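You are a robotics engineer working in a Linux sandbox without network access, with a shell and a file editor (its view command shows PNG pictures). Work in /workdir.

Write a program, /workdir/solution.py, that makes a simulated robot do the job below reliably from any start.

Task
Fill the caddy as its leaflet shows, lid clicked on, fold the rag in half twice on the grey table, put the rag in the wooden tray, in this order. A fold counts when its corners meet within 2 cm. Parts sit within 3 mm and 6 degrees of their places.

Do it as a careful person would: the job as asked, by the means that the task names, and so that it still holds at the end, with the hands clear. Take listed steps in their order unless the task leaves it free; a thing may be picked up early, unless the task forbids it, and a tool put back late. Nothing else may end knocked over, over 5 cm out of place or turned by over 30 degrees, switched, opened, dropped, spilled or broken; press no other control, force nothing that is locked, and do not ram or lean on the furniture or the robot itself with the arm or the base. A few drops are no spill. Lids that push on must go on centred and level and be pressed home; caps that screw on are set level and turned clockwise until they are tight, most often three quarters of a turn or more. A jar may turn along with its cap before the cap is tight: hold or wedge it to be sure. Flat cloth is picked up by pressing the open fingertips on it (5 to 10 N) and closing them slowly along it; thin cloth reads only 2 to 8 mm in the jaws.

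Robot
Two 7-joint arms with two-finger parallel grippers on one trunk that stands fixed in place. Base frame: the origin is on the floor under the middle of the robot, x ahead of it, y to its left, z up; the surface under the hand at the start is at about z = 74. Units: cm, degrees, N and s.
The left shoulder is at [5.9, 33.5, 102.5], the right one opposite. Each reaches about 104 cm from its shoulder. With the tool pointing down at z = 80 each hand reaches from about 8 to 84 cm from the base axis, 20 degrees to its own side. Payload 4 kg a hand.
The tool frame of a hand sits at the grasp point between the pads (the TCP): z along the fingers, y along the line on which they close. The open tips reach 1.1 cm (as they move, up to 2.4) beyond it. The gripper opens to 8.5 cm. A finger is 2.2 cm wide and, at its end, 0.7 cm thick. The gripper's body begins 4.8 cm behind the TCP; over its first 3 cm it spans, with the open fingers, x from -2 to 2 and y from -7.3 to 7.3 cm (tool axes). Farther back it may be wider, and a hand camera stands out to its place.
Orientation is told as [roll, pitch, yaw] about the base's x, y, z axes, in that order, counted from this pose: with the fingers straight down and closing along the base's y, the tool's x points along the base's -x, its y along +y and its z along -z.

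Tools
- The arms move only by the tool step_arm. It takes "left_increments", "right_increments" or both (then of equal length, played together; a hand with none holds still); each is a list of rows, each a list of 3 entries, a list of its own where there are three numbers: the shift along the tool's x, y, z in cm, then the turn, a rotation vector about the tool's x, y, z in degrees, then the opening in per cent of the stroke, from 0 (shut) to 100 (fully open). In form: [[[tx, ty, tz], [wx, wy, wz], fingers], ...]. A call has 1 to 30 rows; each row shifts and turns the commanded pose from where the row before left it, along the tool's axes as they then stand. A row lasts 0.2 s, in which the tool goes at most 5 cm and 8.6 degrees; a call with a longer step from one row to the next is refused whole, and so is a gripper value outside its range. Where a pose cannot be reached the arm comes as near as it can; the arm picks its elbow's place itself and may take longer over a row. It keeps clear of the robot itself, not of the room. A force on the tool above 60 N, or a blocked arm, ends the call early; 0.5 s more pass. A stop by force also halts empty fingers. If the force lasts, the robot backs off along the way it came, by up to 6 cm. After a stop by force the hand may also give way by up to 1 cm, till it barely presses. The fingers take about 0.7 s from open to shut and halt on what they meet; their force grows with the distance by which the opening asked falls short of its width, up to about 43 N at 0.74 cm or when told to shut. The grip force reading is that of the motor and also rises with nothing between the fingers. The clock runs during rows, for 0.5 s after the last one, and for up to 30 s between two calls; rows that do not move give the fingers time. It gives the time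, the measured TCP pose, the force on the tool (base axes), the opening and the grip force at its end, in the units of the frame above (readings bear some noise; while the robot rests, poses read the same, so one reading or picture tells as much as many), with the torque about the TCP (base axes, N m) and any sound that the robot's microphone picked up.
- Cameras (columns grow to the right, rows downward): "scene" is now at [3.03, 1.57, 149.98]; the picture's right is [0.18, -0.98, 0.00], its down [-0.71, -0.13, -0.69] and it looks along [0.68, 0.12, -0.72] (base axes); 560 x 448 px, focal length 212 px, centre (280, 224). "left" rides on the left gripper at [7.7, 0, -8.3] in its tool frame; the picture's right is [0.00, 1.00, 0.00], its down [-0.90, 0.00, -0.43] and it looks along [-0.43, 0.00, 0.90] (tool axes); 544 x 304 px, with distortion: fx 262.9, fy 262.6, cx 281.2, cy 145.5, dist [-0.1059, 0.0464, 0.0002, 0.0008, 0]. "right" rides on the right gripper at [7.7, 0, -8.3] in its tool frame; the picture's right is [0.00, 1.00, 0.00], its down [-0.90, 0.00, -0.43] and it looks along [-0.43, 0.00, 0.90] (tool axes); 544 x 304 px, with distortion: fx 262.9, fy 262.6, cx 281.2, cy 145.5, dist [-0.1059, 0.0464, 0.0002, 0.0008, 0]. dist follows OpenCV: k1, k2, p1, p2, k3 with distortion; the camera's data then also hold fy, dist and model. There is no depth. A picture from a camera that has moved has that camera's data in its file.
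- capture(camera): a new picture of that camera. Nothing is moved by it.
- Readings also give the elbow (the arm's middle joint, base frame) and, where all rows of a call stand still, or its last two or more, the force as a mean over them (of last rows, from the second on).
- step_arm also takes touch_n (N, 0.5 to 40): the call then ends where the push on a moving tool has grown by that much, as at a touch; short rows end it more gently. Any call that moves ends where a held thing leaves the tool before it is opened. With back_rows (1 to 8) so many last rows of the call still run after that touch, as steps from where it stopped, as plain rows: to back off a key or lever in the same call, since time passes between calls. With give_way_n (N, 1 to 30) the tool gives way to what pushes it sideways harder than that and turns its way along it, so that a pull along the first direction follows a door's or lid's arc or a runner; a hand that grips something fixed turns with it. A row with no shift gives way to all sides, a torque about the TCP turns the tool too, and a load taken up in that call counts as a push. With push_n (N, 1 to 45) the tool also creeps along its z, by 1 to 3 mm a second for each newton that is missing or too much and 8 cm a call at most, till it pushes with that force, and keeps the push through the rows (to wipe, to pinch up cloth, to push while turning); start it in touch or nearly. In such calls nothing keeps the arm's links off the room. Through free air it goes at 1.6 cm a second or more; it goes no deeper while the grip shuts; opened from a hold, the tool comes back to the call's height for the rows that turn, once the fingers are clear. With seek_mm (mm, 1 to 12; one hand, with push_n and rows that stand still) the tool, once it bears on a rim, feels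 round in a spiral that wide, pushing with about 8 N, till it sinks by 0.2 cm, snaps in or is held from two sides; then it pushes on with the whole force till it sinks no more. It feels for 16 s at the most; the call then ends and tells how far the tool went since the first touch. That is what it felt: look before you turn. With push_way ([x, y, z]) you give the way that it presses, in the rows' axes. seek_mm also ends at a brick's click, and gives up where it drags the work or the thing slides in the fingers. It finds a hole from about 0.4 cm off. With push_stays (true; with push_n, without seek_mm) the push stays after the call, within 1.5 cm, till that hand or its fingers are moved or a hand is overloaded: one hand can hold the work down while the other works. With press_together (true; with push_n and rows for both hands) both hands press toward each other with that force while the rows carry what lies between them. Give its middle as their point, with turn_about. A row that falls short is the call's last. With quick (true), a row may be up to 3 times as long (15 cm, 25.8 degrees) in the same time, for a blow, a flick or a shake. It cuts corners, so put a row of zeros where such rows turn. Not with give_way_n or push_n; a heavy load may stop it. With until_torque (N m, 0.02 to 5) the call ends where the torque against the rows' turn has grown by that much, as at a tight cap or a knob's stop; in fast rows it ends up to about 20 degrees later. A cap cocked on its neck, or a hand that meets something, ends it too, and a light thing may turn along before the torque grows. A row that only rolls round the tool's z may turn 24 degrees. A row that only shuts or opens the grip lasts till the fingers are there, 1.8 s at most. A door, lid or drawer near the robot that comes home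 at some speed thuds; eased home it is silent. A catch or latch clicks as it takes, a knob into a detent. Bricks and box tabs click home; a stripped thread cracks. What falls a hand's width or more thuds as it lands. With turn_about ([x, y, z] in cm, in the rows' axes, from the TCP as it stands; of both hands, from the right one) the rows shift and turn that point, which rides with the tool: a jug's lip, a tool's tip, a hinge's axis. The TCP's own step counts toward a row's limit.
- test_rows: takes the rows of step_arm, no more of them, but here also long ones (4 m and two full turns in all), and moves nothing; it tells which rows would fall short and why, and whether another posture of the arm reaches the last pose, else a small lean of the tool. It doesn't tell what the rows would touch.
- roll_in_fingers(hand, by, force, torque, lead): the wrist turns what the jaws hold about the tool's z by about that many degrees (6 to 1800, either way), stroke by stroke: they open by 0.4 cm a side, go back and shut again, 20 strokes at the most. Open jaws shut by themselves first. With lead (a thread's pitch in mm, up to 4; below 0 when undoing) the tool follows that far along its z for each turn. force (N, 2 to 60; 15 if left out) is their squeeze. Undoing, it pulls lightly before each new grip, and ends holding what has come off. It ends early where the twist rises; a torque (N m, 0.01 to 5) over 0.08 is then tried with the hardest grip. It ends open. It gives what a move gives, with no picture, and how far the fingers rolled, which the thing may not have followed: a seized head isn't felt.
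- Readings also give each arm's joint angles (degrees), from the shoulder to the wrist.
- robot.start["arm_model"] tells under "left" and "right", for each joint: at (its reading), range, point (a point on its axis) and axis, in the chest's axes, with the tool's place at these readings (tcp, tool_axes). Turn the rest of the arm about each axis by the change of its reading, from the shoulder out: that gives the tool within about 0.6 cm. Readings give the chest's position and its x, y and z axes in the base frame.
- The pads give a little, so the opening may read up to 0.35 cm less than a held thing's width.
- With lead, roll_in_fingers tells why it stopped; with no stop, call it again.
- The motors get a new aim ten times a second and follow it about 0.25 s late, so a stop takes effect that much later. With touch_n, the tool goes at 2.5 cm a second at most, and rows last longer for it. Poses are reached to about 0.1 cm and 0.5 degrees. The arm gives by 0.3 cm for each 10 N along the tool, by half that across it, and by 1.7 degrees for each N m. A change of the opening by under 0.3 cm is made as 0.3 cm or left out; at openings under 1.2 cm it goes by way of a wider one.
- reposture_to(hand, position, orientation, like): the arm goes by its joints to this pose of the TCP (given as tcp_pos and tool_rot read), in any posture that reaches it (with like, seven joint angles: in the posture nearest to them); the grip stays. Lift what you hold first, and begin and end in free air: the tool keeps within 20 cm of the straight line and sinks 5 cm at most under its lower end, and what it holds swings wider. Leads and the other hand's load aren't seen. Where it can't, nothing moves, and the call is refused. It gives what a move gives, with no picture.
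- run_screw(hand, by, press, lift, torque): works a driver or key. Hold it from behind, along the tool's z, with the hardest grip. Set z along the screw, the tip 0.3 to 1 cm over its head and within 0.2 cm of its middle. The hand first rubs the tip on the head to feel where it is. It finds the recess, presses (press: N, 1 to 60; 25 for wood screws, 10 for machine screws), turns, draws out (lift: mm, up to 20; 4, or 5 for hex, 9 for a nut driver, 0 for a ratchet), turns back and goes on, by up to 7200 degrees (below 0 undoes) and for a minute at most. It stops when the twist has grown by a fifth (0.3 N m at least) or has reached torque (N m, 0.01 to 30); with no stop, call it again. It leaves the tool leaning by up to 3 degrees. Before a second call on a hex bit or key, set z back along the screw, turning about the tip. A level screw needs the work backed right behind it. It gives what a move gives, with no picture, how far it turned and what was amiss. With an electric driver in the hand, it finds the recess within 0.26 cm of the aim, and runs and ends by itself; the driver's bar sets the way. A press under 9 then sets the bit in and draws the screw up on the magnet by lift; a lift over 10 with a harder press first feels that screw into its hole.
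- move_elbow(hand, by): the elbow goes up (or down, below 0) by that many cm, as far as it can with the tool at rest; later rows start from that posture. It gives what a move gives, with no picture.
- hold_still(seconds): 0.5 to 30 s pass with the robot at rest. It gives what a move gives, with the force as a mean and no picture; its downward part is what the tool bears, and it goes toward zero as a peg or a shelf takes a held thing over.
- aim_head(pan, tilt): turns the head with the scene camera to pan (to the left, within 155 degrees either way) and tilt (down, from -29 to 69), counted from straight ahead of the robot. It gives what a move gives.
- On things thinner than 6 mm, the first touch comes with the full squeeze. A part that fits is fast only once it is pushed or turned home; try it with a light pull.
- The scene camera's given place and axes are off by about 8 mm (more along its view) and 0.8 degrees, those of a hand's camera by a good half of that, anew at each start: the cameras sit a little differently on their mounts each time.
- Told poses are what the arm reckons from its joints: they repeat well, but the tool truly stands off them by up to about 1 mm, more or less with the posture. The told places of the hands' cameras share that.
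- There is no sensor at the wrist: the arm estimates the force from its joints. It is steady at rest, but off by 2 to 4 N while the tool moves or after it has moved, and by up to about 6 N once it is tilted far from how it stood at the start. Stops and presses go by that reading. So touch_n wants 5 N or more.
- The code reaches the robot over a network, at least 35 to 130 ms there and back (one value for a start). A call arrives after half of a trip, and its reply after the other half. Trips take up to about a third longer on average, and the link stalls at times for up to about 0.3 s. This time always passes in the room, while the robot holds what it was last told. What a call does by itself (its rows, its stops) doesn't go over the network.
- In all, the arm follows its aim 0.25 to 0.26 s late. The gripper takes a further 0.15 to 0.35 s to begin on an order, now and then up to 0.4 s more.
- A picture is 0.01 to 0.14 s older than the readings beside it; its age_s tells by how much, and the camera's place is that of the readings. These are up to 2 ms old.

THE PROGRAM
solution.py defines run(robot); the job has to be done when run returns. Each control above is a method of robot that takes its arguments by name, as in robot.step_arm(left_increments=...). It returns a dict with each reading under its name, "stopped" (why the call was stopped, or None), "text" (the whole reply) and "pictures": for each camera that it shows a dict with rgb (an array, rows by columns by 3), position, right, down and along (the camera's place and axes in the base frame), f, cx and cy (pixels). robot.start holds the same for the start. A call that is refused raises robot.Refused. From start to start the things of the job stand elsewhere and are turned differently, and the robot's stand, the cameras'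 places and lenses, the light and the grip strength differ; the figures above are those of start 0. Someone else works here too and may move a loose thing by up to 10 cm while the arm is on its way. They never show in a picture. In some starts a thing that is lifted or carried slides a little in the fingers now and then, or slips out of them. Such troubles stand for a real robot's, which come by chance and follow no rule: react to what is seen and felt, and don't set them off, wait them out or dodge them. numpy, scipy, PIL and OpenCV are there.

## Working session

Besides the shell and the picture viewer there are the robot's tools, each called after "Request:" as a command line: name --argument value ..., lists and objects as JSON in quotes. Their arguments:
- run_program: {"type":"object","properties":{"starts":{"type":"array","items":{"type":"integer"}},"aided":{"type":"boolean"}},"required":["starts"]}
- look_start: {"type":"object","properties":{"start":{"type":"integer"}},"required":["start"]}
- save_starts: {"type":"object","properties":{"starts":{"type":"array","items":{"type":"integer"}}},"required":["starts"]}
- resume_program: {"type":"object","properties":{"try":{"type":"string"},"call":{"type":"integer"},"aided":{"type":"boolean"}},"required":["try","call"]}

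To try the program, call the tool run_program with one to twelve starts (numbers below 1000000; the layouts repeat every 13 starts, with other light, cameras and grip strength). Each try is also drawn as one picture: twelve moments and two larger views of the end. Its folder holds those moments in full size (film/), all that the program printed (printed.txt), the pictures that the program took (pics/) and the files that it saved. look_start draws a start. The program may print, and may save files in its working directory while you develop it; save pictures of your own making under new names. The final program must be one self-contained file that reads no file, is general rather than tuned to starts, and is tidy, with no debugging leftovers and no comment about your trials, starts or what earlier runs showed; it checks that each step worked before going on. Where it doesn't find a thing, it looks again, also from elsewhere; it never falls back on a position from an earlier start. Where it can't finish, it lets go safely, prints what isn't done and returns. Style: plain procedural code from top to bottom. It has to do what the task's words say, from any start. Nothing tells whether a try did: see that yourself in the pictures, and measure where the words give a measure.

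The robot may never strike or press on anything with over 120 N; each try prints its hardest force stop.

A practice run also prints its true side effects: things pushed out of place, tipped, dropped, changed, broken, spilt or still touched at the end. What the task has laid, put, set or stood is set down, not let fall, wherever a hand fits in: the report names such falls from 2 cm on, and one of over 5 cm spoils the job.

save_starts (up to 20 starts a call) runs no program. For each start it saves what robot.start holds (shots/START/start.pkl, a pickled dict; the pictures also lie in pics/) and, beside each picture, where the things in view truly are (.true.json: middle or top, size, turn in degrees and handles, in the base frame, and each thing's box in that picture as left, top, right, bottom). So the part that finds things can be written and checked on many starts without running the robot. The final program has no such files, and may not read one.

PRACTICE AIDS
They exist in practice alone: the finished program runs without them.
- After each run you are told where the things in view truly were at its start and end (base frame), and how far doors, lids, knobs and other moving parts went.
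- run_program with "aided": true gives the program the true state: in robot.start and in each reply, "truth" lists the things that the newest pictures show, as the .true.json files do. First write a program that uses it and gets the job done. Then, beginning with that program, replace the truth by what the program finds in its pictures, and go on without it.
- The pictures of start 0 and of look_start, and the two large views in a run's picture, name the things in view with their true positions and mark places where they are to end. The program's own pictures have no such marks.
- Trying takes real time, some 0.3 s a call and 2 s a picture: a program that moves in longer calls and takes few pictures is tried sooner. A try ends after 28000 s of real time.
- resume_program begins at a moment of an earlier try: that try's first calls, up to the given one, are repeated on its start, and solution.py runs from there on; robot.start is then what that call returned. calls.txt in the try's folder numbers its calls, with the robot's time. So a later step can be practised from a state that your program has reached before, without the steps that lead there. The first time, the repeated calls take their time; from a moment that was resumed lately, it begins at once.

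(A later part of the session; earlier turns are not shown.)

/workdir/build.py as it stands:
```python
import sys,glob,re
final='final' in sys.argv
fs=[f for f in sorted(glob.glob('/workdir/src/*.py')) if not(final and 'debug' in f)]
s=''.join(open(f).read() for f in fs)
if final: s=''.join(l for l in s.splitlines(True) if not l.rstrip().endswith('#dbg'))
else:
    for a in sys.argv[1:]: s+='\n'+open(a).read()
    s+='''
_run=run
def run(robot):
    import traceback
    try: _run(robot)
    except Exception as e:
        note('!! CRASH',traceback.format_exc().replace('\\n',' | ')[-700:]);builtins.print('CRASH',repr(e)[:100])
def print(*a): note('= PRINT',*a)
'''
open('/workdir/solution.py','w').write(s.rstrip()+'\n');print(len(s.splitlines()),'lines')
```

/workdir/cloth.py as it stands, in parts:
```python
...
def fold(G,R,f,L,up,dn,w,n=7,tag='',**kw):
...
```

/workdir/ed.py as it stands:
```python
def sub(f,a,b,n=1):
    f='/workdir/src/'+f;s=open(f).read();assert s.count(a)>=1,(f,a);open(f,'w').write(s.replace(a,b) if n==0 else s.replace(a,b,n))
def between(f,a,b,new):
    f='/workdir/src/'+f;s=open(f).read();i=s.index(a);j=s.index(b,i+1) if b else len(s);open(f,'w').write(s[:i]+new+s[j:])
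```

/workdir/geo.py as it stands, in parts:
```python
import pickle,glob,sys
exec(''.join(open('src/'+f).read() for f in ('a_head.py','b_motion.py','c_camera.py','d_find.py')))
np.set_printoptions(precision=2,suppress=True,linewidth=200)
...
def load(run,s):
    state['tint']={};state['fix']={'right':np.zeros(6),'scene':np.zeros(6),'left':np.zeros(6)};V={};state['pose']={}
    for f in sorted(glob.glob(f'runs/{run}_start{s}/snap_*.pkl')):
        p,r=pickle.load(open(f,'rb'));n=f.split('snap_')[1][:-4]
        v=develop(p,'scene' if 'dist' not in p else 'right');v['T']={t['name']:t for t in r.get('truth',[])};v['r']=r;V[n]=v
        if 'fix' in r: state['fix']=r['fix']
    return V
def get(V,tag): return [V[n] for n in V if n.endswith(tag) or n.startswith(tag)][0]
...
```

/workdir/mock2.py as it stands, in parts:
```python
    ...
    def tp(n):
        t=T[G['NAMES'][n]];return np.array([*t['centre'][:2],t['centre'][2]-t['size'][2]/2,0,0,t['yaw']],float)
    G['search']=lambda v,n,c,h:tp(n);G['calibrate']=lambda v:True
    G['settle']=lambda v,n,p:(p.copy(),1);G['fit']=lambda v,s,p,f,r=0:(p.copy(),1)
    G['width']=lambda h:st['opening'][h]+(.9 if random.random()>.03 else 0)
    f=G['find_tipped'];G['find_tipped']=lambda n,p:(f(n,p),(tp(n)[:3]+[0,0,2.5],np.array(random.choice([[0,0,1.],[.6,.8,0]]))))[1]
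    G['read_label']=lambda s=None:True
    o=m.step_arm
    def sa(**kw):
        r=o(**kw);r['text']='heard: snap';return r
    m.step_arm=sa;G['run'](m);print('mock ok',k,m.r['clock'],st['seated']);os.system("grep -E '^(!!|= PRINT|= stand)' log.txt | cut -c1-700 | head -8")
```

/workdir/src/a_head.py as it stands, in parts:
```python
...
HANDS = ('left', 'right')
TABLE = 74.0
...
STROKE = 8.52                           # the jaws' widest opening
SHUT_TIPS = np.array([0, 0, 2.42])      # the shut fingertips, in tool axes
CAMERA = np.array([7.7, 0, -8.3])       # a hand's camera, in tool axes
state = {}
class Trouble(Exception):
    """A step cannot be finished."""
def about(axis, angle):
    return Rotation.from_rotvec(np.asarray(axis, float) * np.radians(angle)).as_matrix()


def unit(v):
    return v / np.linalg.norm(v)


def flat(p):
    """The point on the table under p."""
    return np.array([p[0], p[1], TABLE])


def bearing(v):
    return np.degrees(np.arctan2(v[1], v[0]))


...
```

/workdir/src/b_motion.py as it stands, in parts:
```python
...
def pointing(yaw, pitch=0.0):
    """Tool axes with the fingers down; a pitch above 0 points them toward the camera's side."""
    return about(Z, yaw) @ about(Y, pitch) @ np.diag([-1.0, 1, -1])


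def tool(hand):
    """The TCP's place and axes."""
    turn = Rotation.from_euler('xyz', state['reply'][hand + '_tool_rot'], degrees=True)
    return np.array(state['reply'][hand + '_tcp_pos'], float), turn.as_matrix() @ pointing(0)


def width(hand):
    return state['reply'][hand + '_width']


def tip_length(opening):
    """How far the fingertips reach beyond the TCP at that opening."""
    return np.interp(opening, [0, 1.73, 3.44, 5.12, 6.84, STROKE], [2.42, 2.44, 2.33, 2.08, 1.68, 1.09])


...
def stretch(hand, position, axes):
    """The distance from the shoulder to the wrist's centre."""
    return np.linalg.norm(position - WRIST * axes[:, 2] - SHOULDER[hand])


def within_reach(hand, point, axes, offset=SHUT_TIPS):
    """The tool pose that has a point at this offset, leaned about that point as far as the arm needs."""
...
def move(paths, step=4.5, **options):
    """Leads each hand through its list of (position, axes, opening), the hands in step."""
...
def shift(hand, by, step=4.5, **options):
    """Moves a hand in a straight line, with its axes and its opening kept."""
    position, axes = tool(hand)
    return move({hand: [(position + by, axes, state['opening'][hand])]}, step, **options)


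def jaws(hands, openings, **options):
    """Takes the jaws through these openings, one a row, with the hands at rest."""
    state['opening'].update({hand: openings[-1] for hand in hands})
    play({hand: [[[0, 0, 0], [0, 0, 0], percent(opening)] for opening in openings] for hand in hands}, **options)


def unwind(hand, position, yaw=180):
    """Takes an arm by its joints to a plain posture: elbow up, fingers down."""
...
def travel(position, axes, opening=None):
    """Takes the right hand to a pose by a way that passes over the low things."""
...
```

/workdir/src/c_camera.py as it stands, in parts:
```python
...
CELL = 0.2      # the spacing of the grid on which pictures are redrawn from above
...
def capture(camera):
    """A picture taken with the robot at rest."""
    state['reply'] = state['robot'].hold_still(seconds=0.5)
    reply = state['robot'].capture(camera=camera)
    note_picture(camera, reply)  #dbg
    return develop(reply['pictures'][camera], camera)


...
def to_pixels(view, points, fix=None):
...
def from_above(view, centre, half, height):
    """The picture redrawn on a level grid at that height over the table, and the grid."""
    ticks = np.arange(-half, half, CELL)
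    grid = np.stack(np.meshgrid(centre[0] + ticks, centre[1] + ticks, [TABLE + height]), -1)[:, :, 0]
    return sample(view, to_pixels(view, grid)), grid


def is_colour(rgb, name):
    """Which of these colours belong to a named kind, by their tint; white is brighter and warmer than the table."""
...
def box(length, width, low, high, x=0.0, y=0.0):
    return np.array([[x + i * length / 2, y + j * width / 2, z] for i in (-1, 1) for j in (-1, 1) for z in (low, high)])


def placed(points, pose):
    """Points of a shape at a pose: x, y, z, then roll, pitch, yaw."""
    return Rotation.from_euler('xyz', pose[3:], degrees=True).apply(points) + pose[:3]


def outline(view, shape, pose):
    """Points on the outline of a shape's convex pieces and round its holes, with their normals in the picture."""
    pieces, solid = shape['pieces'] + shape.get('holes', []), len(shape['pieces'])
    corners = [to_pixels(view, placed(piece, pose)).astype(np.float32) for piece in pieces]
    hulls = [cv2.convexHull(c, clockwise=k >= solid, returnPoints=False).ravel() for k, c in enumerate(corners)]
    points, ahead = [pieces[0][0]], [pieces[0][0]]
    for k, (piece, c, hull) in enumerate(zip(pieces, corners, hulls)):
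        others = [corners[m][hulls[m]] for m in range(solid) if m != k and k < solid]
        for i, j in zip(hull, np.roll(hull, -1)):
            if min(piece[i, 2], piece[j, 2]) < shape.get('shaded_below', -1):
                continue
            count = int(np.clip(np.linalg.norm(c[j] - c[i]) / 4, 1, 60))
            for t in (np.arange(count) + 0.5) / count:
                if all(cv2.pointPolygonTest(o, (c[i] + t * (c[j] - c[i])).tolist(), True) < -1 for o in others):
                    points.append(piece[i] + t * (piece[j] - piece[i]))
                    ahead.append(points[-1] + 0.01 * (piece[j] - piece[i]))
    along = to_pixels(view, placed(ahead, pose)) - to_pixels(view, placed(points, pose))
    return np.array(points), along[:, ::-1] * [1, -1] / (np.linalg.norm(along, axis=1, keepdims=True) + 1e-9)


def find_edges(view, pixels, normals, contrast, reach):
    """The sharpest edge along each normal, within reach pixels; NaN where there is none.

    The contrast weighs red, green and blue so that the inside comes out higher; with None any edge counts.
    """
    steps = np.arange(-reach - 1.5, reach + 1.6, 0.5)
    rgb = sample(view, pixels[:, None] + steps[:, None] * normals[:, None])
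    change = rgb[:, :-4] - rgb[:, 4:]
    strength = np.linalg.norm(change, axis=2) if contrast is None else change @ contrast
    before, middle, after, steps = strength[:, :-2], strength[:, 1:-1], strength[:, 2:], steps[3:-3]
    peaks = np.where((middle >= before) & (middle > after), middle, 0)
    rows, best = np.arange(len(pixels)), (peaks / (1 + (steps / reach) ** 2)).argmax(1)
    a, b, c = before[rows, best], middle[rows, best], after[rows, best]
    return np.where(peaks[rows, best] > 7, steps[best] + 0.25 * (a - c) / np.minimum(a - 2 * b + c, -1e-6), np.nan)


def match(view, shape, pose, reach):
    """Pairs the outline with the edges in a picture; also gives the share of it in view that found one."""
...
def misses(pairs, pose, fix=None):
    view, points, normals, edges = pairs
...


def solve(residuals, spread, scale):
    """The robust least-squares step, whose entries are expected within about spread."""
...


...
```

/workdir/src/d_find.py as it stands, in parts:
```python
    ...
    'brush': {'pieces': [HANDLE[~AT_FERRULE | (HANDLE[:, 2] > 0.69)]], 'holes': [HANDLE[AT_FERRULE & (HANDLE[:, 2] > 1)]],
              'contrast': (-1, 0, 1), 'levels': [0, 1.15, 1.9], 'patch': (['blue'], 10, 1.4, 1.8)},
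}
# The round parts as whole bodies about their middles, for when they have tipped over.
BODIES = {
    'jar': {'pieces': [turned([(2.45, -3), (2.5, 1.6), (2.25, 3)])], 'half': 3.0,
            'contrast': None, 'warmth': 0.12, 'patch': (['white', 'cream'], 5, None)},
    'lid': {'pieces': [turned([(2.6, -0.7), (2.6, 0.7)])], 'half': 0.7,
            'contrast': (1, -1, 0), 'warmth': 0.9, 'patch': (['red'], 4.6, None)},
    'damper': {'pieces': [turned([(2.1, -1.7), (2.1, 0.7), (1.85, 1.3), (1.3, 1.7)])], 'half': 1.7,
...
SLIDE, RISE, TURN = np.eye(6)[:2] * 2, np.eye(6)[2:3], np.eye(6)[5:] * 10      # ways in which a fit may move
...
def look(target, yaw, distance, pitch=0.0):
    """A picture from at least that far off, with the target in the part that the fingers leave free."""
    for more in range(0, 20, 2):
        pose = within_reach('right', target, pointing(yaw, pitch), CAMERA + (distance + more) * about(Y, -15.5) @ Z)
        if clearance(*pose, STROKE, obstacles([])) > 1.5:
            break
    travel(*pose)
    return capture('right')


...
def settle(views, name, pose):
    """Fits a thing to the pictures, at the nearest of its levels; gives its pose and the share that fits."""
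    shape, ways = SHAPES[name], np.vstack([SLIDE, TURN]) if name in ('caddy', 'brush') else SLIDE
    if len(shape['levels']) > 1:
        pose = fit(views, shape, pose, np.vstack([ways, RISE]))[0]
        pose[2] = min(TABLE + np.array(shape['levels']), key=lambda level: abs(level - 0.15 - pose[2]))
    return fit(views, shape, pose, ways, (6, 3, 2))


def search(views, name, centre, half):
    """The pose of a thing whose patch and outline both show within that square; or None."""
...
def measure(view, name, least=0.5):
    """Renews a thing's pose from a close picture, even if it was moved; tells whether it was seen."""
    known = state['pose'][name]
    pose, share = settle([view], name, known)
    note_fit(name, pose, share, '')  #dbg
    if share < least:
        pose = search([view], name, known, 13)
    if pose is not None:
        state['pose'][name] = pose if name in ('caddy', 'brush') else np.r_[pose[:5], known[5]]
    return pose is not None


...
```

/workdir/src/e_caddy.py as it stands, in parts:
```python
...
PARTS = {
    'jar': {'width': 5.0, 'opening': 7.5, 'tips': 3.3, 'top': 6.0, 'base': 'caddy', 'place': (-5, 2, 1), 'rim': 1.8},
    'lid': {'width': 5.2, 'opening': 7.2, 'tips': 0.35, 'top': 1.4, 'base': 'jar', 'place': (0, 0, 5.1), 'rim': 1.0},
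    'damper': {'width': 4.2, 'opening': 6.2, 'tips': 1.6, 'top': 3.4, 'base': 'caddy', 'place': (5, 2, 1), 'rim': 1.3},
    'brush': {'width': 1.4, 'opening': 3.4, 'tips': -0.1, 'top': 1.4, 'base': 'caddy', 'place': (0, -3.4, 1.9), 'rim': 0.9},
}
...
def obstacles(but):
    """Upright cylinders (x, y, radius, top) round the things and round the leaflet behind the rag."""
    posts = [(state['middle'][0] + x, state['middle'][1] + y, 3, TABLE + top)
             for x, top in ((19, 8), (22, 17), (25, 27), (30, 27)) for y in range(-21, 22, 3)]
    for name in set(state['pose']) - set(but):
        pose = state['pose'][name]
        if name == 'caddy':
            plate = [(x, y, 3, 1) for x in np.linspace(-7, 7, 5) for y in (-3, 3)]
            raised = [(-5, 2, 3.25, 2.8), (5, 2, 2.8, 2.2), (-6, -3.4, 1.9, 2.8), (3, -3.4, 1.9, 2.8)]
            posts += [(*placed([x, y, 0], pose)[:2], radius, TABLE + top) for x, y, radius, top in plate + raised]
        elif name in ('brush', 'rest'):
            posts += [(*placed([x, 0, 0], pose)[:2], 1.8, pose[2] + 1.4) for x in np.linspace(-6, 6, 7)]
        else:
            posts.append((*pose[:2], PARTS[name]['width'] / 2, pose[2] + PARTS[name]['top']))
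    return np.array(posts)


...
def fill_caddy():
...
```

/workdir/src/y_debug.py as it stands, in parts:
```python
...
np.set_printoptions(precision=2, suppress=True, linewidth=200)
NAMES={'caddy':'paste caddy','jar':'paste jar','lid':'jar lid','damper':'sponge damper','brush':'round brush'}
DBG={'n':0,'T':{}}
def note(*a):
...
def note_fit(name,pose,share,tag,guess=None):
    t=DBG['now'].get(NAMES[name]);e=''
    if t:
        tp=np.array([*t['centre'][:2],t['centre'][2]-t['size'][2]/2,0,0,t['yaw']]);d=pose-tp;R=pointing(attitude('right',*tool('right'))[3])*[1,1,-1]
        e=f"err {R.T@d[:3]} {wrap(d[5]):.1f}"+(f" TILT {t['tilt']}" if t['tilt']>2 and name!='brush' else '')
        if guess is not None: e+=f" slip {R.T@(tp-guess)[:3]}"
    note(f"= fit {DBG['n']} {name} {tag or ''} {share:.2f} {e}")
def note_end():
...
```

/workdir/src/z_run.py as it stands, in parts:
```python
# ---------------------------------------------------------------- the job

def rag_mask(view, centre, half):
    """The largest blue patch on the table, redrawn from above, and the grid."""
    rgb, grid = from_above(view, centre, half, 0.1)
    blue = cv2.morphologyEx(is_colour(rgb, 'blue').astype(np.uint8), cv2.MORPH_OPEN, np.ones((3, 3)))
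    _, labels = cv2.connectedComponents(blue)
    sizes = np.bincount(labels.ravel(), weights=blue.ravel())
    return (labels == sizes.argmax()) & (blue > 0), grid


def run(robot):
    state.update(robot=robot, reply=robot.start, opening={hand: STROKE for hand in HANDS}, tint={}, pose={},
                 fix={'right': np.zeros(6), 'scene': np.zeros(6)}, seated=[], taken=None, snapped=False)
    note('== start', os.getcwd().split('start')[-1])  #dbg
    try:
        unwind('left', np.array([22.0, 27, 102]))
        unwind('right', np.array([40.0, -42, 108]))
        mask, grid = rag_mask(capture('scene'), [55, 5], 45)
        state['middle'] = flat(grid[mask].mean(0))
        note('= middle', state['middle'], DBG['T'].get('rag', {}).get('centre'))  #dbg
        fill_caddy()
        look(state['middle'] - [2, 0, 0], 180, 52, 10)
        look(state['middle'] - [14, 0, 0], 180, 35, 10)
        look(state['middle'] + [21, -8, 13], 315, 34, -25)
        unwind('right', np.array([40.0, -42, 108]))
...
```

```bash
cd /workdir && python3 - <<'E'
from ed import *
f='c_camera.py'
between(f,"def outline(","def find_edges",'''def hull_points(view, shape, pose):
    """Points on the outline of a shape's convex pieces and round its holes, each with one just ahead of it."""
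    pieces, solid = shape['pieces'] + shape.get('holes', []), len(shape['pieces'])
    corners = [to_pixels(view, placed(piece, pose)).astype(np.float32) for piece in pieces]
    hulls = [cv2.convexHull(c, clockwise=k >= solid, returnPoints=False).ravel() for k, c in enumerate(corners)]
    points, ahead = [pieces[0][0]], [pieces[0][0]]
    for k, (piece, c, hull) in enumerate(zip(pieces, corners, hulls)):
        others = [corners[m][hulls[m]] for m in range(solid) if m != k and k < solid]
        for i, j in zip(hull, np.roll(hull, -1)):
            if min(piece[i, 2], piece[j, 2]) < shape.get('shaded_below', -1):
                continue
            count = int(np.clip(np.linalg.norm(c[j] - c[i]) / 4, 1, 60))
            for t in (np.arange(count) + 0.5) / count:
                if all(cv2.pointPolygonTest(o, (c[i] + t * (c[j] - c[i])).tolist(), True) < -1 for o in others):
                    points.append(piece[i] + t * (piece[j] - piece[i]))
                    ahead.append(points[-1] + 0.01 * (piece[j] - piece[i]))
    return np.array(points), np.array(ahead)


def outline(view, shape, pose):
    """Points on a shape's outline, or on its rim if it has one, with their outward normals in the picture."""
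    if 'rim' in shape:
        points, ahead = shape['rim'][::5], np.roll(shape['rim'], -6, 0)[::5]
    else:
        points, ahead = hull_points(view, shape, pose)
    along = to_pixels(view, placed(ahead, pose)) - to_pixels(view, placed(points, pose))
    return points, along[:, ::-1] * [1, -1] / (np.linalg.norm(along, axis=1, keepdims=True) + 1e-9)


''')
f='d_find.py'
sub(f,"""'levels': [0, 1.15, 1.9], 'patch': (['blue'], 10, 1.4, 1.8)},
""","""'levels': [0, 1.15, 1.9], 'patch': (['blue'], 10, 1.4, 1.8)},
    'tray': {'pieces': [box(27, 23, 0, 3)], 'shaded_below': 0.5,
             'contrast': (1, 0, -1), 'levels': [0], 'patch': (['wood'], 27, 23, 2)},
""")
sub(f,"np.vstack([SLIDE, TURN]) if name in ('caddy', 'brush') else SLIDE","SLIDE if name in BODIES else np.vstack([SLIDE, TURN])")
sub(f,"pose if name in ('caddy', 'brush') else np.r_[pose[:5], known[5]]","np.r_[pose[:5], known[5]] if name in BODIES else pose")
sub('e_caddy.py',"        else:\n            posts.append((*pose[:2], PARTS","        elif name in PARTS:\n            posts.append((*pose[:2], PARTS")
open('src/f_rag.py','w').write('''# ---------------------------------------------------------------- finding the rag, the table's edge and the tray

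PARKED = {'left': np.array([22.0, 27, 102]), 'right': np.array([40.0, -42, 108])}
IN_PLACE = np.zeros(6)


def rag_rim(view, centre, half, height=0.1):
    """The rim of the largest blue patch within that square, taken to lie at that height over the table."""
    rgb, grid = from_above(view, centre, half, height)
    blue, blueness = is_colour(rgb, 'blue'), (rgb[..., 2] - rgb[..., 0]) / (rgb[..., 2] + rgb[..., 0] + 20)
    if blue.sum() * CELL ** 2 < 20:
        raise Trouble('the rag cannot be seen')
    mask = (blue & (blueness > 0.45 * np.percentile(blueness[blue], 70))).astype(np.uint8)
    contours = cv2.findContours(mask, cv2.RETR_EXTERNAL, cv2.CHAIN_APPROX_NONE)[0]
    columns, rows = max(contours, key=cv2.contourArea)[:, 0].T
    return grid[rows, columns]


def farthest(rim, way):
    """The point of a rim that lies farthest that way, on the table."""
    return flat(rim[np.argsort(rim @ way)[-3:]].mean(0))


def rectangle(rim):
    """The yaw of the least rectangle round a rim, its sides (ahead and across) and the share of it that is filled."""
    points = rim[:, :2].astype(np.float32)
    yaw = (cv2.minAreaRect(points)[2] + 45) % 90 - 45
    sides = np.ptp(rim @ about(Z, yaw), axis=0)[:2]
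    return yaw, sides, cv2.contourArea(points) / max(sides.prod(), 1)


def corners_of(rim):
    """The corners of a rim: near left, near right, far right, far left."""
    turn = about(Z, rectangle(rim)[0])
    return np.array([farthest(rim, turn @ [x, y, 0]) for x, y in ((-1, 1), (-1, -1), (1, -1), (1, 1))])


def table_edge(view, rim):
    """The x of the table's front edge: where it first gets darker, from the rag toward the robot."""
    rgb, grid = from_above(view, [rim[:, 0].min(), rim[:, 1].mean()], 16, 0)
    seen = np.isfinite(rgb[..., 2]) & ~is_colour(rgb, 'blue')
    steps = np.nan_to_num(np.where(seen, rgb[..., 2], np.nan)[:, 2:] - np.where(seen, rgb[..., 2], np.nan)[:, :-2])
    rise, xs = np.median(steps, 0), grid[0, 1:-1, 0]
    peak = np.flatnonzero((rise > 0.5 * rise.max()) & (rise >= np.roll(rise, 1)))[-1]
    return np.average(xs[peak - 2:peak + 3], weights=np.abs(rise[peak - 2:peak + 3]) + 1e-6)


def find_spread_rag():
    """The rim of the rag as it lies spread out; also notes the table's edge and sets the scene camera by the rim."""
    for back, distance in ((0, 55), (-4, 62), (5, 62)):
        view = look(state['middle'] - back * X, 180, distance, 10)
        rim = rag_rim(view, state['middle'], 35)
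        state['middle'] = corners_of(rim).mean(0)
        pixels = to_pixels(view, rim)
        if rectangle(rim)[2] > 0.8 and pixels.min() > 4 and pixels[:, 1].max() < 200:
            break
    else:
        raise Trouble('the rag does not lie spread out')
    state['edge'] = table_edge(view, rim)
    unwind('right', PARKED['right'])
    view, shape = capture('scene'), {'rim': rim, 'contrast': (-1, 0, 1)}
    for reach in (12, 6, 3, 2):
        pairs, fix = match(view, shape, IN_PLACE, reach)[0], state['fix']['scene']
        state['fix']['scene'] = fix + solve(lambda s: misses(pairs, IN_PLACE, fix + s), np.full(6, 0.8), reach / 2)
    note_rag('spread', corners_of(rim), match(view, shape, IN_PLACE, 2)[1], state['fix']['scene'])  #dbg
    return shape


def find_tray():
    """Looks for the tray on the left of the rag, with the head and then with the left hand."""
    centre = state['middle'] + 35 * Y
    for yaw in (180, 120, 240):
        move({'left': [(*within_reach('left', flat(centre), pointing(yaw, 10), CAMERA + 48 * about(Y, -15.5) @ Z), 0)]})
        pose = search([capture('left')], 'tray', centre, 16)
        if pose is not None:
            state['pose']['tray'] = pose
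            return
    raise Trouble('the tray cannot be found')


# ---------------------------------------------------------------- holding the rag

OVERHANG = 3.9      # how far corners are laid out over the table's edge
SCOOP_AT = 2.8      # how far off that edge the right hand takes them
SCOOP_IN = 2.0      # and how far in from their side
LOOSE = 2.4         # the opening that lets cloth go


def at_tips(hand, point, axes, opening=0):
    """A goal for move, given by the place of the shut fingertips."""
    return (*within_reach(hand, point, axes), opening)


def tips(hand):
    position, axes = tool(hand)
    return position + axes @ SHUT_TIPS


def sideways(lean):
    """Axes for the right hand, leaned so that its fingers point left and close one over the other."""
    return about(X, lean) @ pointing(180)


def on_pad(point, axes, opening, asked=None):
    """A goal for move that has the lower finger's tip at that point while the jaws stand at that opening."""
    upward = axes[:, 1] * np.sign(axes[2, 1])
    return point - tip_length(opening) * axes[:, 2] + upward * opening / 2, axes, opening if asked is None else asked


def has_cloth(hand):
    return 0.1 < width(hand) < 1.5


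def hover_on_cloth(points, axes, opening, height):
    """Brings open fingertips to that height over points of the rag."""
    paths = {}
    for hand in points:
        low = points[hand] - axes[hand][:, 2] * tip_length(opening) + 1.1 * np.linalg.norm(axes[hand][:2, 2]) * Z
        paths[hand] = [(low + above * Z, axes[hand], opening) for above in (12, height)]
    move(paths)


def keep_shutting(hands):
    """Shuts the jaws fully; cloth that shifts in them may end a call early, so it is given a second one."""
    for _ in range(3):
        try:
            return jaws(hands, [0] * 3)
        except Trouble as trouble:
            print('While pinching:', trouble)


def scoop(corner):
    """Takes corners that hang over the table's edge, with one finger under them; gives the hand's lean."""
    point, lean, wide = np.array([state['edge'] - SCOOP_AT, corner[1] + SCOOP_IN, TABLE]), 45, 8
    while stretch('right', point - 0.5 * Y - sideways(lean) @ SHUT_TIPS, sideways(lean)) < 24.6 and lean > 30:
        lean -= 1
    way_in = [((-0.5, -5, 12), 20), ((-0.5, -4.5, 5), 28), ((-0.3, -4.5, 2), lean - 13), ((-0.2, -4, -3), lean - 9),
              ((0, -0.5, -3), lean), ((0, -0.5, -1), lean), ((0, 0, 0), lean)]
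    goals = [on_pad(point + offset, sideways(angle), wide) for offset, angle in way_in]
    openings = [wide, 7, 6, 5, 4, 3, 2.3, 1.6, 1, 0.5, 0, 0, 0, 0]
    move({'right': [(point + [10, -10, 22], pointing(180), wide)] + goals[:2]})
    move({'right': goals[2:4]}, step=1.5)
    move({'right': goals[4:]}, step=1)
    try:
        move({'right': [on_pad(point, sideways(lean), now, asked) for now, asked in zip(openings, openings[1:])]})
    except Trouble as trouble:
        print('While scooping:', trouble)
        keep_shutting(['right'])
    if not has_cloth('right'):
        raise Trouble('the jaws missed the corners of the rag')
    return lean


def carry_rag(stance, stations, step):
    """Leads both hands through the goals that stance gives for each station, and checks that they still hold."""
    goals = [stance(*station) for station in stations]
    move({hand: [goal[hand] for goal in goals] for hand in HANDS}, step)
    if not all(has_cloth(hand) for hand in HANDS):
        raise Trouble('the rag has slipped out')


def let_go(back, rises):
    """Opens both hands and draws the right hand's lower finger out from under the cloth."""
    point, axes, (left, left_axes) = tips('right'), tool('right')[1], tool('left')
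    openings = [0, 0.8, 1.6, LOOSE, LOOSE, LOOSE]
    move({'right': [on_pad(point, axes, now, asked) for now, asked in zip(openings, openings[1:])],
          'left': [(left, left_axes, LOOSE)] * 5})
    move({'right': [on_pad(point + back * out + rise * Z, axes, LOOSE) for out, rise in zip((2.5, 4.5), rises)],
          'left': [(left + rise * Z, left_axes, LOOSE) for rise in (2, 5)]}, step=0.8)


# ---------------------------------------------------------------- folding the rag

FIRST_YAW, SECOND_YAW = 75, 88      # the way from the rag's free sides to its first fold, as each fold is laid


def pinch_sides():
    """Pinches the middles of the spread rag's left and right sides; gives its corners and the two holds."""
    for _ in range(4):
        shape = find_spread_rag()
        corners = corners_of(shape['rim'])
        ahead = unit(corners[2:].sum(0) - corners[:2].sum(0))
        points = {'left': (corners[0] + corners[3]) / 2 - 2.3 * np.cross(Z, ahead) - 0.1 * ahead,
                  'right': (corners[1] + corners[2]) / 2 + 3 * np.cross(Z, ahead) - 0.1 * ahead}
        yaws = {'left': bearing(ahead) + 90, 'right': bearing(ahead) + 270}
        for hand, y in zip(HANDS, (20, -22)):
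            unwind(hand, np.array([45.0, y, 100]), yaws[hand])
        axes = {hand: pointing(yaws[hand]) for hand in HANDS}
        hover_on_cloth(points, axes, 4.5, 1)
        share = match(capture('scene'), shape, IN_PLACE, 2)[1]
        note('= still there', share)  #dbg
        if share > 0.35:
            jaws(HANDS, [4.5] * 4, push_n=7)
            try:
                jaws(HANDS, np.r_[np.linspace(4.5, 0, 12), 0, 0], push_n=7)
            except Trouble as trouble:
                print('While pinching:', trouble)
                keep_shutting(HANDS)
            if all(has_cloth(hand) for hand in HANDS):
                return corners, points, axes
            jaws(HANDS, np.linspace(0.5, 4.5, 12), push_n=3)
        move({hand: [(tool(hand)[0] + 15 * Z, axes[hand], 4.5)] for hand in HANDS})
        unwind('left', PARKED['left'])
    raise Trouble('the rag cannot be pinched')


def fold_once():
    """Lifts the rag by its middle line, so that it hangs doubled, and draws it flat over the table's edge.

    It ends pointing away from the robot, with its left corners over the edge and the left hand still on the fold.
    """
    corners, points, axes = pinch_sides()
    ahead = unit(corners[2:].sum(0) - corners[:2].sum(0))
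    depth, breadth = np.linalg.norm(corners[3] - corners[0]), np.linalg.norm(corners[1] - corners[0])
    middle, yaw, edge, turn = corners.mean(0) - 0.1 * ahead, bearing(ahead), state['edge'], about(Z, FIRST_YAW)
    corner = np.array([edge - OVERHANG, min(5, middle[1] + 8), TABLE])
    x, y, _ = corner + turn @ [depth / 2 - 1.5, -breadth / 2, 0]

    def stance(x, y, height, heading, lean):
        swing = about(Z, heading - yaw)
        leans = {'left': about(np.cross(Z, ahead), lean), 'right': np.eye(3)}
        return {hand: at_tips(hand, [x, y, TABLE + height] + swing @ (points[hand] - middle),
                              swing @ leans[hand] @ axes[hand]) for hand in HANDS}

    carry_rag(stance, [(middle[0] - 4, middle[1], 9, yaw, 0), (edge - 2, y - 9, depth / 2 + 1, 0, 0)], 3)
    carry_rag(stance, [(edge - 2, y - 9, 11, 0, 0), (edge + 6, y - 9, 9, 0.3 * FIRST_YAW, 0),
                       (edge + 12, y - 7.5, 7.5, 0.7 * FIRST_YAW, 4.5),
                       (x - 4 * turn[0, 0], y - 4 * turn[1, 0], 4.5, FIRST_YAW, 10.5), (x, y, 1.2, FIRST_YAW, 15)], 2)
    jaws(['right'], [LOOSE] * 3)
    shift('right', 3 * Z, step=1)
    shift('right', np.array([-6, -8, 12]))
    seen = farthest(rag_rim(capture('scene'), corner, 8, -0.6), turn @ [-1, 1, 0])
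    note_fold('once', turn, seen, corner)  #dbg
    if np.linalg.norm(seen - corner) > 2.5:
        raise Trouble('the first fold has come out askew')
    return corner


def fold_again(corner):
    """Lifts the doubled rag by its near end, draws its tail onto the table and lays the held end on the tail's end."""
    lean, turn = scoop(corner), about(Z, SECOND_YAW)
    across, ahead, origin = turn @ X, turn @ -Y, np.array([state['edge'], corner[1] - 1, TABLE])
    apart = about(Z, SECOND_YAW - FIRST_YAW) @ (flat(tips('left')) - flat(tips('right'))) - 0.4 * across

    def stance(forward, aside, height, lean, left_lean, left_rise, yaw=SECOND_YAW):
        point = origin + forward * ahead + aside * across + height * Z
        left_axes = about(Z, yaw) @ about(X, -left_lean) @ about(Y, 12) @ pointing(90)
        return {'right': at_tips('right', point, sideways(lean)),
                'left': at_tips('left', point + about(Z, yaw - SECOND_YAW) @ apart + left_rise * Z, left_axes)}

    forward, aside = (tips('right') - origin) @ ahead, (tips('right') - origin) @ across
    carry_rag(stance, [(forward, aside, 3, lean, 0, 0, FIRST_YAW), (forward + 1, aside, 14, 40, 5, 0.8, FIRST_YAW),
                       (-3, 0, 30, 30, 10, 0.8), (-6, 0, 36, 30, 10, 0.8)], 3)
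    carry_rag(stance, [(-6, 0, 22, 30, 10, 0.8), (0, 0, 18, 30, 5, 0.8), (10, 0, 15, 30, 0, 0.8),
                       (22.5, 0, 15, 30, 0, 0.8)], 2.5)
    tail = farthest(rag_rim(capture('scene'), origin + 4 * ahead, 7, 0.2), -ahead - across)
    note_fold('tail', turn, tail, origin)  #dbg
    forward, aside = (tail - origin) @ ahead + 0.5, (tail - origin) @ across + 0.3
    aside += SCOOP_IN + 0.3 - 0.3 * aside
    carry_rag(stance, [(forward + 14.5, 0.2 * aside, 14.2, 33, 0, 0), (forward + 10, 0.5 * aside, 11.8, 37, 2, 0),
                       (forward + 6, 0.8 * aside, 7.8, 40, 4, 0.3), (forward + 3.2, aside, 3.5, lean, 5, 0.8)], 1.5)
    carry_rag(stance, [(forward + 1.7, aside, 1.9, lean, 5, 1.2), (forward + 0.8, aside, 1.6, lean, 5, 1.2),
                       (forward + 0.8, aside, 1.2, lean, 5, 0.8)], 0.7)
    let_go(-Y, (0.3, 3))
    move({'right': [at_tips('right', tips('right') + [8, -8, 14], pointing(180), LOOSE)],
          'left': [(tool('left')[0] + [8, 0, 14], pointing(90 + SECOND_YAW), LOOSE)]})
    return tail


def find_folded_rag(near, tag):
    """The corners of the rag's rim once it is folded twice; the near right one is where its own corners meet."""
    rim = rag_rim(capture('scene'), near + [9, 7.5, 0], 18, 0.6)
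    note_fold(tag, about(Z, SECOND_YAW), corners_of(rim)[1], near, rectangle(rim))  #dbg
    return corners_of(rim)


def slide_to_edge(corner):
    """Presses on the folded rag and slides it till its corners hang over the table's edge; gives their place."""
    goal, axes = np.array([state['edge'] - OVERHANG - 0.1, corner[1], TABLE]), pointing(90 + SECOND_YAW)
    move({'left': [(corner + [5, 6.5, height], axes, 7.7) for height in (10, 2.8)]})
    jaws(['left'], [7.7] * 8, push_n=5)
    shift('left', goal - corner, step=0.6, push_n=5)
    shift('left', 14 * Z)
    return goal


def lay_in_tray(corner, length):
    """Carries the folded rag by its corners and by its far fold, and draws it down into the tray."""
    turn, wide = about(Z, SECOND_YAW), 5
    across, ahead = turn @ X, turn @ -Y
    point, axes = corner + (length - 1) * ahead + 2.6 * across, about(ahead, -8) @ pointing(180 + SECOND_YAW)
    move({'left': [(point + 10 * across + 20 * Z, pointing(180 + SECOND_YAW), wide)]})
    lean = scoop(corner)
    hover_on_cloth({'left': point}, {'left': axes}, wide, 1.5)
    jaws(['left'], [wide] * 8, push_n=6)
    pressed = tool('left')[0]
    move({'left': [(pressed - ahead * (wide - opening) / 2, axes, opening - 0.4)
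                   for opening in np.r_[np.linspace(wide, 0.6, 12), 0.6, 0.6]]}, push_n=6)
    keep_shutting(['left'])
    start = flat(tips('right'))
    apart = flat(tips('left')) - start - 0.8 * ahead

    def stance(point, height, lean, left_lean):
        return {'right': at_tips('right', point + height * Z, sideways(lean)),
                'left': at_tips('left', point + height * Z + apart, about(X, left_lean) @ axes)}

    carry_rag(stance, [(start, 3, lean, 0), (start + [2, 5, 0], 10, 45, 5), (start + [6, 9, 0], 19, 40, 10)], 2.5)
    capture('scene')  #dbg
    note_fold('lifted', turn, corner, corner)  #dbg
    goal = flat(state['pose']['tray']) - 7.5 * ahead - 4.5 * across
    carry_rag(stance, [(goal + 14 * across, 19, 55, 20), (goal + 14 * across, 14, 60, 20), (goal + 10 * across, 10, 55, 20),
                       (goal + 4 * across, 5, 45, 15), (goal, 1.7, 35, 10)], 2)
    let_go(-0.7 * unit(tool('right')[1][:, 2] * [1, 1, 0]), (1.5, 5))
    move({'right': [at_tips('right', tips('right') + [0, -17, 13], sideways(20), LOOSE)],
          'left': [(tool('left')[0] + 14 * Z, tool('left')[1], LOOSE)]})


''')
open('src/z_run.py','w').write('''# ---------------------------------------------------------------- the job

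def run(robot):
    state.update(robot=robot, reply=robot.start, opening={hand: STROKE for hand in HANDS}, tint={}, pose={},
                 fix={camera: np.zeros(6) for camera in ('left', 'right', 'scene')}, seated=[], taken=None, snapped=False)
    note('== start', os.getcwd().split('start')[-1])  #dbg
    try:
        for hand in HANDS:
            unwind(hand, PARKED[hand])
        state['middle'] = corners_of(rag_rim(capture('scene'), [55, 5], 45)).mean(0)
        fill_caddy()
        note_end()  #dbg
        tail = fold_again(fold_once())
        corners = find_folded_rag(tail, 'FOLD')
        find_tray()
        corner = slide_to_edge(corners[1])
        find_folded_rag(corner, 'slid')
        lay_in_tray(corner, np.linalg.norm(corners[2] - corners[1]))
        unwind('right', PARKED['right'])
        find_tray()
        note_fold('TRAY', about(Z, SECOND_YAW), corner, state['pose']['tray'][:3])  #dbg
    except Trouble as trouble:
        note('!! GAVE UP', trouble)
        capture('scene')
''')
f='y_debug.py'
sub(f,"'brush':'round brush'}","'brush':'round brush','tray':'wooden tray'}")
sub(f,"    if t:\n        tp=","    if t and 'centre' in t:\n        tp=")
open('src/y_debug.py','a').write('''def note_rag(tag,c,*more):
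    t=DBG['T'].get('rag');tb=DBG['T'].get('grey table')
    note('= '+tag,*more,*([] if t is None else ['err',str((c-t['own_corners'])[:,:2].ravel().round(1)),'edge %.2f'%(state['edge']-tb['top'][0]+29)]))
def note_fold(tag,turn,seen,plan,*more):
    t=DBG['now'].get('rag');B=np.array([turn@-Y,turn@X]);f=lambda v:str((B@v).round(1));o=f'= {tag} w {width("left")} {width("right")} seen {f(seen-plan)}'
    if t:
        c=np.array(t['own_corners']);g=max(np.linalg.norm(c[i]-c[j]) for i in range(4) for j in range(4))
        m={'once':c[[0,3]],'tail':c[[1,2]]}.get(tag,c).mean(0)
        o+=f' true {f(m-plan)} 03 {f(c[0]-c[3])} 12 {f(c[1]-c[2])}'
        if tag not in('once','tail'): o+=f' top {f((c[0]+c[3]-c[1]-c[2])/2)} MAX {g:.1f} h {t["top_z"]}'
    note(o,*[np.hstack(m).round(2) for m in more])
''')
E
python3 - <<'E'
import json
for t in json.load(open('/workdir/shots/0/pics/000_scene.true.json'))['things']:
    if t['name'] in('wooden tray','grey table','rag'): print(t)
E
cat > g21.py <<'E'
from geo import *
exec(open('src/f_rag.py').read())
def note_fit(n,p,s,t): print(n,p,s)
for s in (58,61,63):
    V=load('034',s);v=list(V.values())[-4];sc=list(V.values())[-1];T={**sc['T'],**v['T']};state['fix']['left']=np.zeros(6)
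    c=np.array(T['rag']['own_corners']);rim=rag_rim(v,c.mean(0),35);print((corners_of(rim)-c)[:,:2].ravel(),rectangle(rim),table_edge(v,rim)-T['grey table']['top'][0]+29,to_pixels(v,rim).min(0),to_pixels(v,rim).max(0))
    shape={'rim':rim,'contrast':(-1,0,1)}
    print((corners_of(rag_rim(sc,c.mean(0),35))-c)[:,:2].ravel())
    for reach in (12, 6, 3, 2):
        pairs, fix = match(sc, shape, IN_PLACE, reach)[0], state['fix']['scene']
        state['fix']['scene'] = fix + solve(lambda s: misses(pairs, IN_PLACE, fix + s), np.full(6, 0.8), reach / 2)
    print(state['fix']['scene'],match(sc,shape,IN_PLACE,2)[1],(corners_of(rag_rim(sc,c.mean(0),35))-c)[:,:2].ravel())
    search([v],'tray',c.mean(0)+35*Y,16);print(T['wooden tray'])
E
python3 g21.py
```

```text
{'name': 'rag', 'centre': [59.5, 10.2, 74.1], 'corners': [[74.1, -8.0, 74.1], [74.0, 28.2, 74.3], [44.0, 29.0, 74.1], [44.1, -7.2, 74.1]], 'top_z': 74.3, 'own_corners': [[44.0, 29.0, 74.1], [44.1, -7.2, 74.1], [74.1, -8.0, 74.1], [74.0, 28.2, 74.3]], 'lies_open': 1.0, 'box': [232, 224, 327, 291]}
{'name': 'grey table', 'top': [70.3, 11.0, 74.0], 'size': [102.0, 58.0], 'yaw': -90.0}
{'name': 'wooden tray', 'top': [59.3, 46.5, 74.5], 'size': [21.6, 25.6], 'yaw': -90.0}
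[ 0.27 -0.22  0.27  0.24 -0.07  0.28  0.   -0.22] (0.38976261019706726, array([31.51, 36.74]), np.float64(0.9224123519774112)) -0.9337473640627607 [179.87   6.49] [373.71 168.91]
[ 0.47 -0.89  1.    0.51 -0.4   1.08 -0.6  -0.62]
[-0.37 -0.12 -1.47  0.03 -0.26 -0.75] 1.0 [ 0.6  -0.29  0.4   0.51 -0.47  0.54 -0.07 -0.62]Traceback (most recent call last):
  File "/workdir/g21.py", line 13, in <module>
    search([v],'tray',c.mean(0)+35*Y,16);print(T['wooden tray'])
    ~~~~~~^^^^^^^^^^^^^^^^^^^^^^^^^^^^^^
  File "<string>", line 467, in search
NameError: name 'note_fit' is not defined
```

```bash
cd /workdir && sed -i 's/^def note_fit(n,p,s,t): print(n,p,s)/import geo\ngeo.note_fit=lambda n,p,s,t: print(n,p,s)/' g21.py && cat >> g21.py <<'E'
    for w in (v,list(V.values())[-3],sc):
        e=T['grey table']['top'][0]-29;rgb,g=from_above(w,[e,c[:,1].mean()],2.4,0);print(np.median(rgb[...,2],0).round().astype(int),np.median(rgb[...,0]-rgb[...,2],0).round().astype(int).max(),w['position'][0]-e)
E
python3 g21.py
```

```text
[ 0.27 -0.22  0.27  0.24 -0.07  0.28  0.   -0.22] (0.38976261019706726, array([31.51, 36.74]), np.float64(0.9224123519774112)) -0.9337473640627607 [179.87   6.49] [373.71 168.91]
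[ 0.47 -0.89  1.    0.51 -0.4   1.08 -0.6  -0.62]
[-0.37 -0.12 -1.47  0.03 -0.26 -0.75] 1.0 [ 0.6  -0.29  0.4   0.51 -0.47  0.54 -0.07 -0.62]
tray [44.46 31.7  74.    0.    0.   -0.06] 0.7295042186655024
{'name': 'wooden tray', 'centre': [44.3, 31.5, 75.5], 'size': [23.0, 27.0, 3.0], 'yaw': -90.0, 'tilt': 0, 'foot_top_z': [74.0, 77.0]}
[ 52  50  49  47  46  48  69 107 150 182 191 191 190 190 190 190 189 190 191 191 191 190 191 191] 0 23.410000000000004
[ 46  46  45  44  44  44  51  89 148 171 173 173 173 172 172 172 171 172 174 174 174 174 175 176] 0 9.740000000000002
[ 76  73  77  69  63  58  68  87 128 155 167 168 167 166 165 165 166 166 166 166 167 166 167 167] 24 -24.339999999999996
[ 0.12 -0.62  0.12 -0.16 -0.32 -0.16 -0.25 -0.46] (1.423203468322754, array([31.23, 37.04]), np.float64(0.9229228668140259)) -1.077450195595425 [192.71   4.51] [382.27 164.4 ]
[ 0.65  0.31  0.38  1.18 -0.32  0.98 -0.12  0.08]
[ 0.    0.36 -0.1  -0.04 -0.53 -0.2 ] 1.0 [ 0.45 -0.49  0.25  0.18 -0.52  0.04 -0.45 -0.79]
tray [54.35 41.07 74.    0.    0.   -0.16] 0.8482631833054298
{'name': 'wooden tray', 'centre': [54.3, 41.5, 75.5], 'size': [23.0, 27.0, 3.0], 'yaw': -90.0, 'tilt': 0, 'foot_top_z': [74.0, 77.0]}
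[ 49  48  49  49  49  51  68 127 161 169 168 168 168 169 170 171 170 170 169 169 169 169 169 170] -1 19.230000000000004
[ 47  41  53  63  67  68  74 127 184 190 189 190 191 192 192 193 193 192 192 192 192 192 192 193] 0 9.050000000000004
[ 21  26  44  63  69  72  81 103 132 151 156 157 157 157 158 158 158 158 158 157 158 157 157 157] 30 -34.099999999999994
[-0.12 -0.12 -0.15  0.34 -0.82  0.34 -0.45 -0.09] (0.5456492900848389, array([30.73, 36.59]), np.float64(0.9353549825030228)) -1.2942616547489187 [181.23  -0.01] [376.86 160.44]
[-0.72 -0.32 -0.35  0.54 -1.28  0.88 -1.25  0.11]
[-0.05 -1.85  0.4   0.99 -0.2  -0.68] 1.0 [ 0.15 -0.39  0.05  0.41 -1.22  0.68 -0.65 -0.42]
tray [44.11 31.65 74.    0.    0.   -0.37] 0.8171394999991072
{'name': 'wooden tray', 'centre': [44.3, 31.5, 75.5], 'size': [23.0, 27.0, 3.0], 'yaw': -90.0, 'tilt': 0, 'foot_top_z': [74.0, 77.0]}
[ 34  34  34  35  42  66 107 127 133 133 133 134 134 134 135 134 134 134 134 134 134 134 135 135] 0 21.020000000000003
[ 40  49  52  54  55  56  82 124 134 133 133 134 134 134 135 135 135 134 135 135 134 134 135 135] 0 7.450000000000003
[ 79  77  75  78  80  86 102 126 142 147 149 149 149 149 150 151 151 151 150 150 149 149 149 149] 20 -24.569999999999997
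```

```bash
cd /workdir && python3 - <<'E'
from ed import *
f='f_rag.py'
between(f,"def find_spread_rag","def find_tray",'''def find_spread_rag():
    """The spread rag's corners and its shape; also notes the table's edge and sets the scene camera by the rag.

    It is seen from two opposite sides, so that what is left of the camera's mounting error cancels.
    """
    for distance in (55, 58, 64):
        views = [look(state['middle'] + 8 * about(Z, yaw) @ X, yaw, distance) for yaw in (90, 270)]
        rims = [rag_rim(view, state['middle'], 35) for view in views]
        first, second = [corners_of(rim) for rim in rims]
        corners = (first + second) / 2
        state['middle'] = corners.mean(0)
        note('= two', (first - second)[:, :2].ravel(), [table_edge(view, corners) for view in views])  #dbg
        if rectangle(rims[0])[2] > 0.8 and np.abs(first - second).max() < 1.6:
            break
    else:
        raise Trouble('the rag does not lie spread out')
    state['edge'] = np.mean([table_edge(view, corners) for view in views])
    unwind('right', PARKED['right'])
    view, shape = capture('scene'), {'rim': rims[0] + (corners - first).mean(0), 'contrast': (-1, 0, 1)}
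    for reach in (12, 6, 3, 2):
        pairs, fix = match(view, shape, IN_PLACE, reach)[0], state['fix']['scene']
        state['fix']['scene'] = fix + solve(lambda s: misses(pairs, IN_PLACE, fix + s), np.full(6, 0.8), reach / 2)
    note_rag('spread', corners, match(view, shape, IN_PLACE, 2)[1])  #dbg
    return corners, shape


''')
sub(f,"        shape = find_spread_rag()\n        corners = corners_of(shape['rim'])\n","        corners, shape = find_spread_rag()\n")
between(f,"def table_edge","def find_spread_rag",'''def table_edge(view, corners):
    """The x of the table's front edge: where it first gets darker, from the rag toward the robot."""
    rgb, grid = from_above(view, (corners[0] + corners[1]) / 2, 14, 0)
    light = np.where(is_colour(rgb, 'blue'), np.nan, rgb[..., 2])
    rise, xs = np.median(np.nan_to_num(light[:, 2:] - light[:, :-2]), 0), grid[0, 1:-1, 0]
    peak = np.flatnonzero((rise >= 0.5 * rise.max()) & (rise >= np.roll(rise, 1)))[-1]
    near = np.abs(xs - xs[peak]) < 0.5
    return np.average(xs[near], weights=np.abs(rise[near]) + 1e-6)


''')
sub(f,"OVERHANG = 3.9 ","OVERHANG = 2.9 ");sub(f,"SCOOP_AT = 2.8 ","SCOOP_AT = 1.8 ")
sub(f,"(edge - 2, y - 9","(edge - 1, y - 9",0);sub(f,"(edge + 6, y - 9","(edge + 7, y - 9");sub(f,"(edge + 12,","(edge + 13,")
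sub(f,"(-3, 0, 30, 30, 10, 0.8), (-6, 0, 36","(-2, 0, 30, 30, 10, 0.8), (-5, 0, 36")
sub(f,"[(-6, 0, 22, 30, 10, 0.8), (0, 0, 18, 30, 5, 0.8), (10, 0, 15","[(-5, 0, 22, 30, 10, 0.8), (1, 0, 18, 30, 5, 0.8), (11, 0, 15")
sub(f,"(22.5, 0, 15","(23.5, 0, 15");sub(f,"origin + 4 * ahead, 7","origin + 5 * ahead, 7")
sub(f,"(tail - origin) @ ahead + 0.5, (tail - origin) @ across + 0.3","(tail - origin) @ ahead, (tail - origin) @ across")
sub('d_find.py',"    travel(*pose)\n","    travel(*pose, STROKE)\n")
sub('y_debug.py',"tb['top'][0]+29","tb['top'][0]+30")
sub('y_debug.py',"    t=DBG['T'].get('rag');tb=DBG['T'].get('grey table')\n","    t=DBG['T'].get('rag');tb=DBG['T'].get('grey table')\n    if tb and 'top' not in tb: tb={'top':tb['centre']}\n")
sub('y_debug.py',"tp=np.array([*t['centre'][:2],t['centre'][2]-t['size'][2]/2,0,0,t['yaw']])","tp=np.array([*t['centre'][:2],t['centre'][2]-t['size'][2]/2,0,0,t['yaw']+90*(name=='tray')])")
E
python3 - <<'E'
s=open('/workdir/mock2.py').read()
s=s.replace("t=T[G['NAMES'][n]];return","t=T[G['NAMES'][n]]\n        if n=='tray': return np.r_[t['top'][:2],74,0,0,0]\n        return")
s=s.replace("f=G['find_tipped'];G['find_tipped']=lambda n,p:(f(n,p),","f=G['find_tipped'];G['find_tipped']=lambda v,n,p:(f(v,n,p),")
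s=s.replace("G['settle']=lambda v,n,p:(p.copy(),1)","G['settle']=lambda v,n,p:(p.copy(),1 if len(v)<3 else random.choice([0,1]))")
s=s.replace("    o=m.step_arm\n","""    rr=G['rag_rim'];sc=None
    def rag_rim(v,c,h,z=.1):
        sc=G['develop'](m.start['pictures']['scene'],'scene');r=rr(sc,[55,5],45)
        if h>20: return r
        r=(r-r.mean(0))*[.6,.42,1]
        return r+np.array([c[0],c[1],74])+(np.array([9,7.5,0]) if h<10 else 0)*(1 if z>0 else 0)+(np.array([7,5,0]) if z<0 else 0)
    te=G['table_edge'];G['table_edge']=lambda v,c:(te(G['develop'](m.start['pictures']['scene'],'scene'),c),T['grey table']['top'][0]-30)[1]
    G['rag_rim']=rag_rim;G['has_cloth']=lambda h:True
    ma=G['match'];G['match']=lambda *a:(ma(*a)[0],1)
    o=m.step_arm
""")
s=s.replace("grep -E '^(!!|= PRINT|= stand)' log.txt | cut -c1-700 | head -8","grep -E '^(!!|= PRINT|= stand|= TRAY)' log.txt | cut -c1-700 | tail -8")
open('/workdir/mock2.py','w').write(s)
E
python3 build.py && python3 mock2.py 4 0 5
```

```text
1329 lines
!! GAVE UP the first fold has come out askew
!! GAVE UP the first fold has come out askew
= PRINT Trying again: the jaws missed the brush
!! GAVE UP the rag does not lie spread out
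mock ok 4 121.7 ['jar', 'lid', 'damper', 'brush']
mock ok 0 117.9 ['jar', 'lid', 'damper', 'brush']
mock ok 5 130.7 ['jar', 'lid', 'damper', 'brush']
```

```bash
cd /workdir && python3 - <<'E'
s=open('/workdir/mock2.py').read()
s=s.replace("        if h>20: return r\n","        if h>20: return r\n        if z<0: return np.array([c]*4)\n")
s=s.replace("    te=G['table_edge']","    re_=G['rectangle'];G['rectangle']=lambda r:(*re_(r)[:2],.9)\n    te=G['table_edge']")
open('/workdir/mock2.py','w').write(s)
E
python3 mock2.py 4 0 5
```

```text
= TRAY w 0.9 3.3 seen [-21.  -27.8] true [  2.7 -32.1] 03 [-30.   -1.9] 12 [-30.  -2.] top [-3.5 36. ] MAX 47.8 h 74.3
= TRAY w 0.9 3.3 seen [-20.5 -42.8] true [  1. -36.] 03 [-30.   -0.2] 12 [-30.   -0.2] top [-1.4 36.2] MAX 47.7 h 74.3
= PRINT Trying again: the jaws missed the brush
= TRAY w 0.9 3.3 seen [-20.9 -32.6] true [  1.4 -38.8] 03 [-29.5  -5.8] 12 [-29.4  -5.7] top [-8.  35.3] MAX 47.7 h 74.3
mock ok 4 200.6 ['jar', 'lid', 'damper', 'brush']
mock ok 0 200.3 ['jar', 'lid', 'damper', 'brush']
mock ok 5 210.2 ['jar', 'lid', 'damper', 'brush']
```

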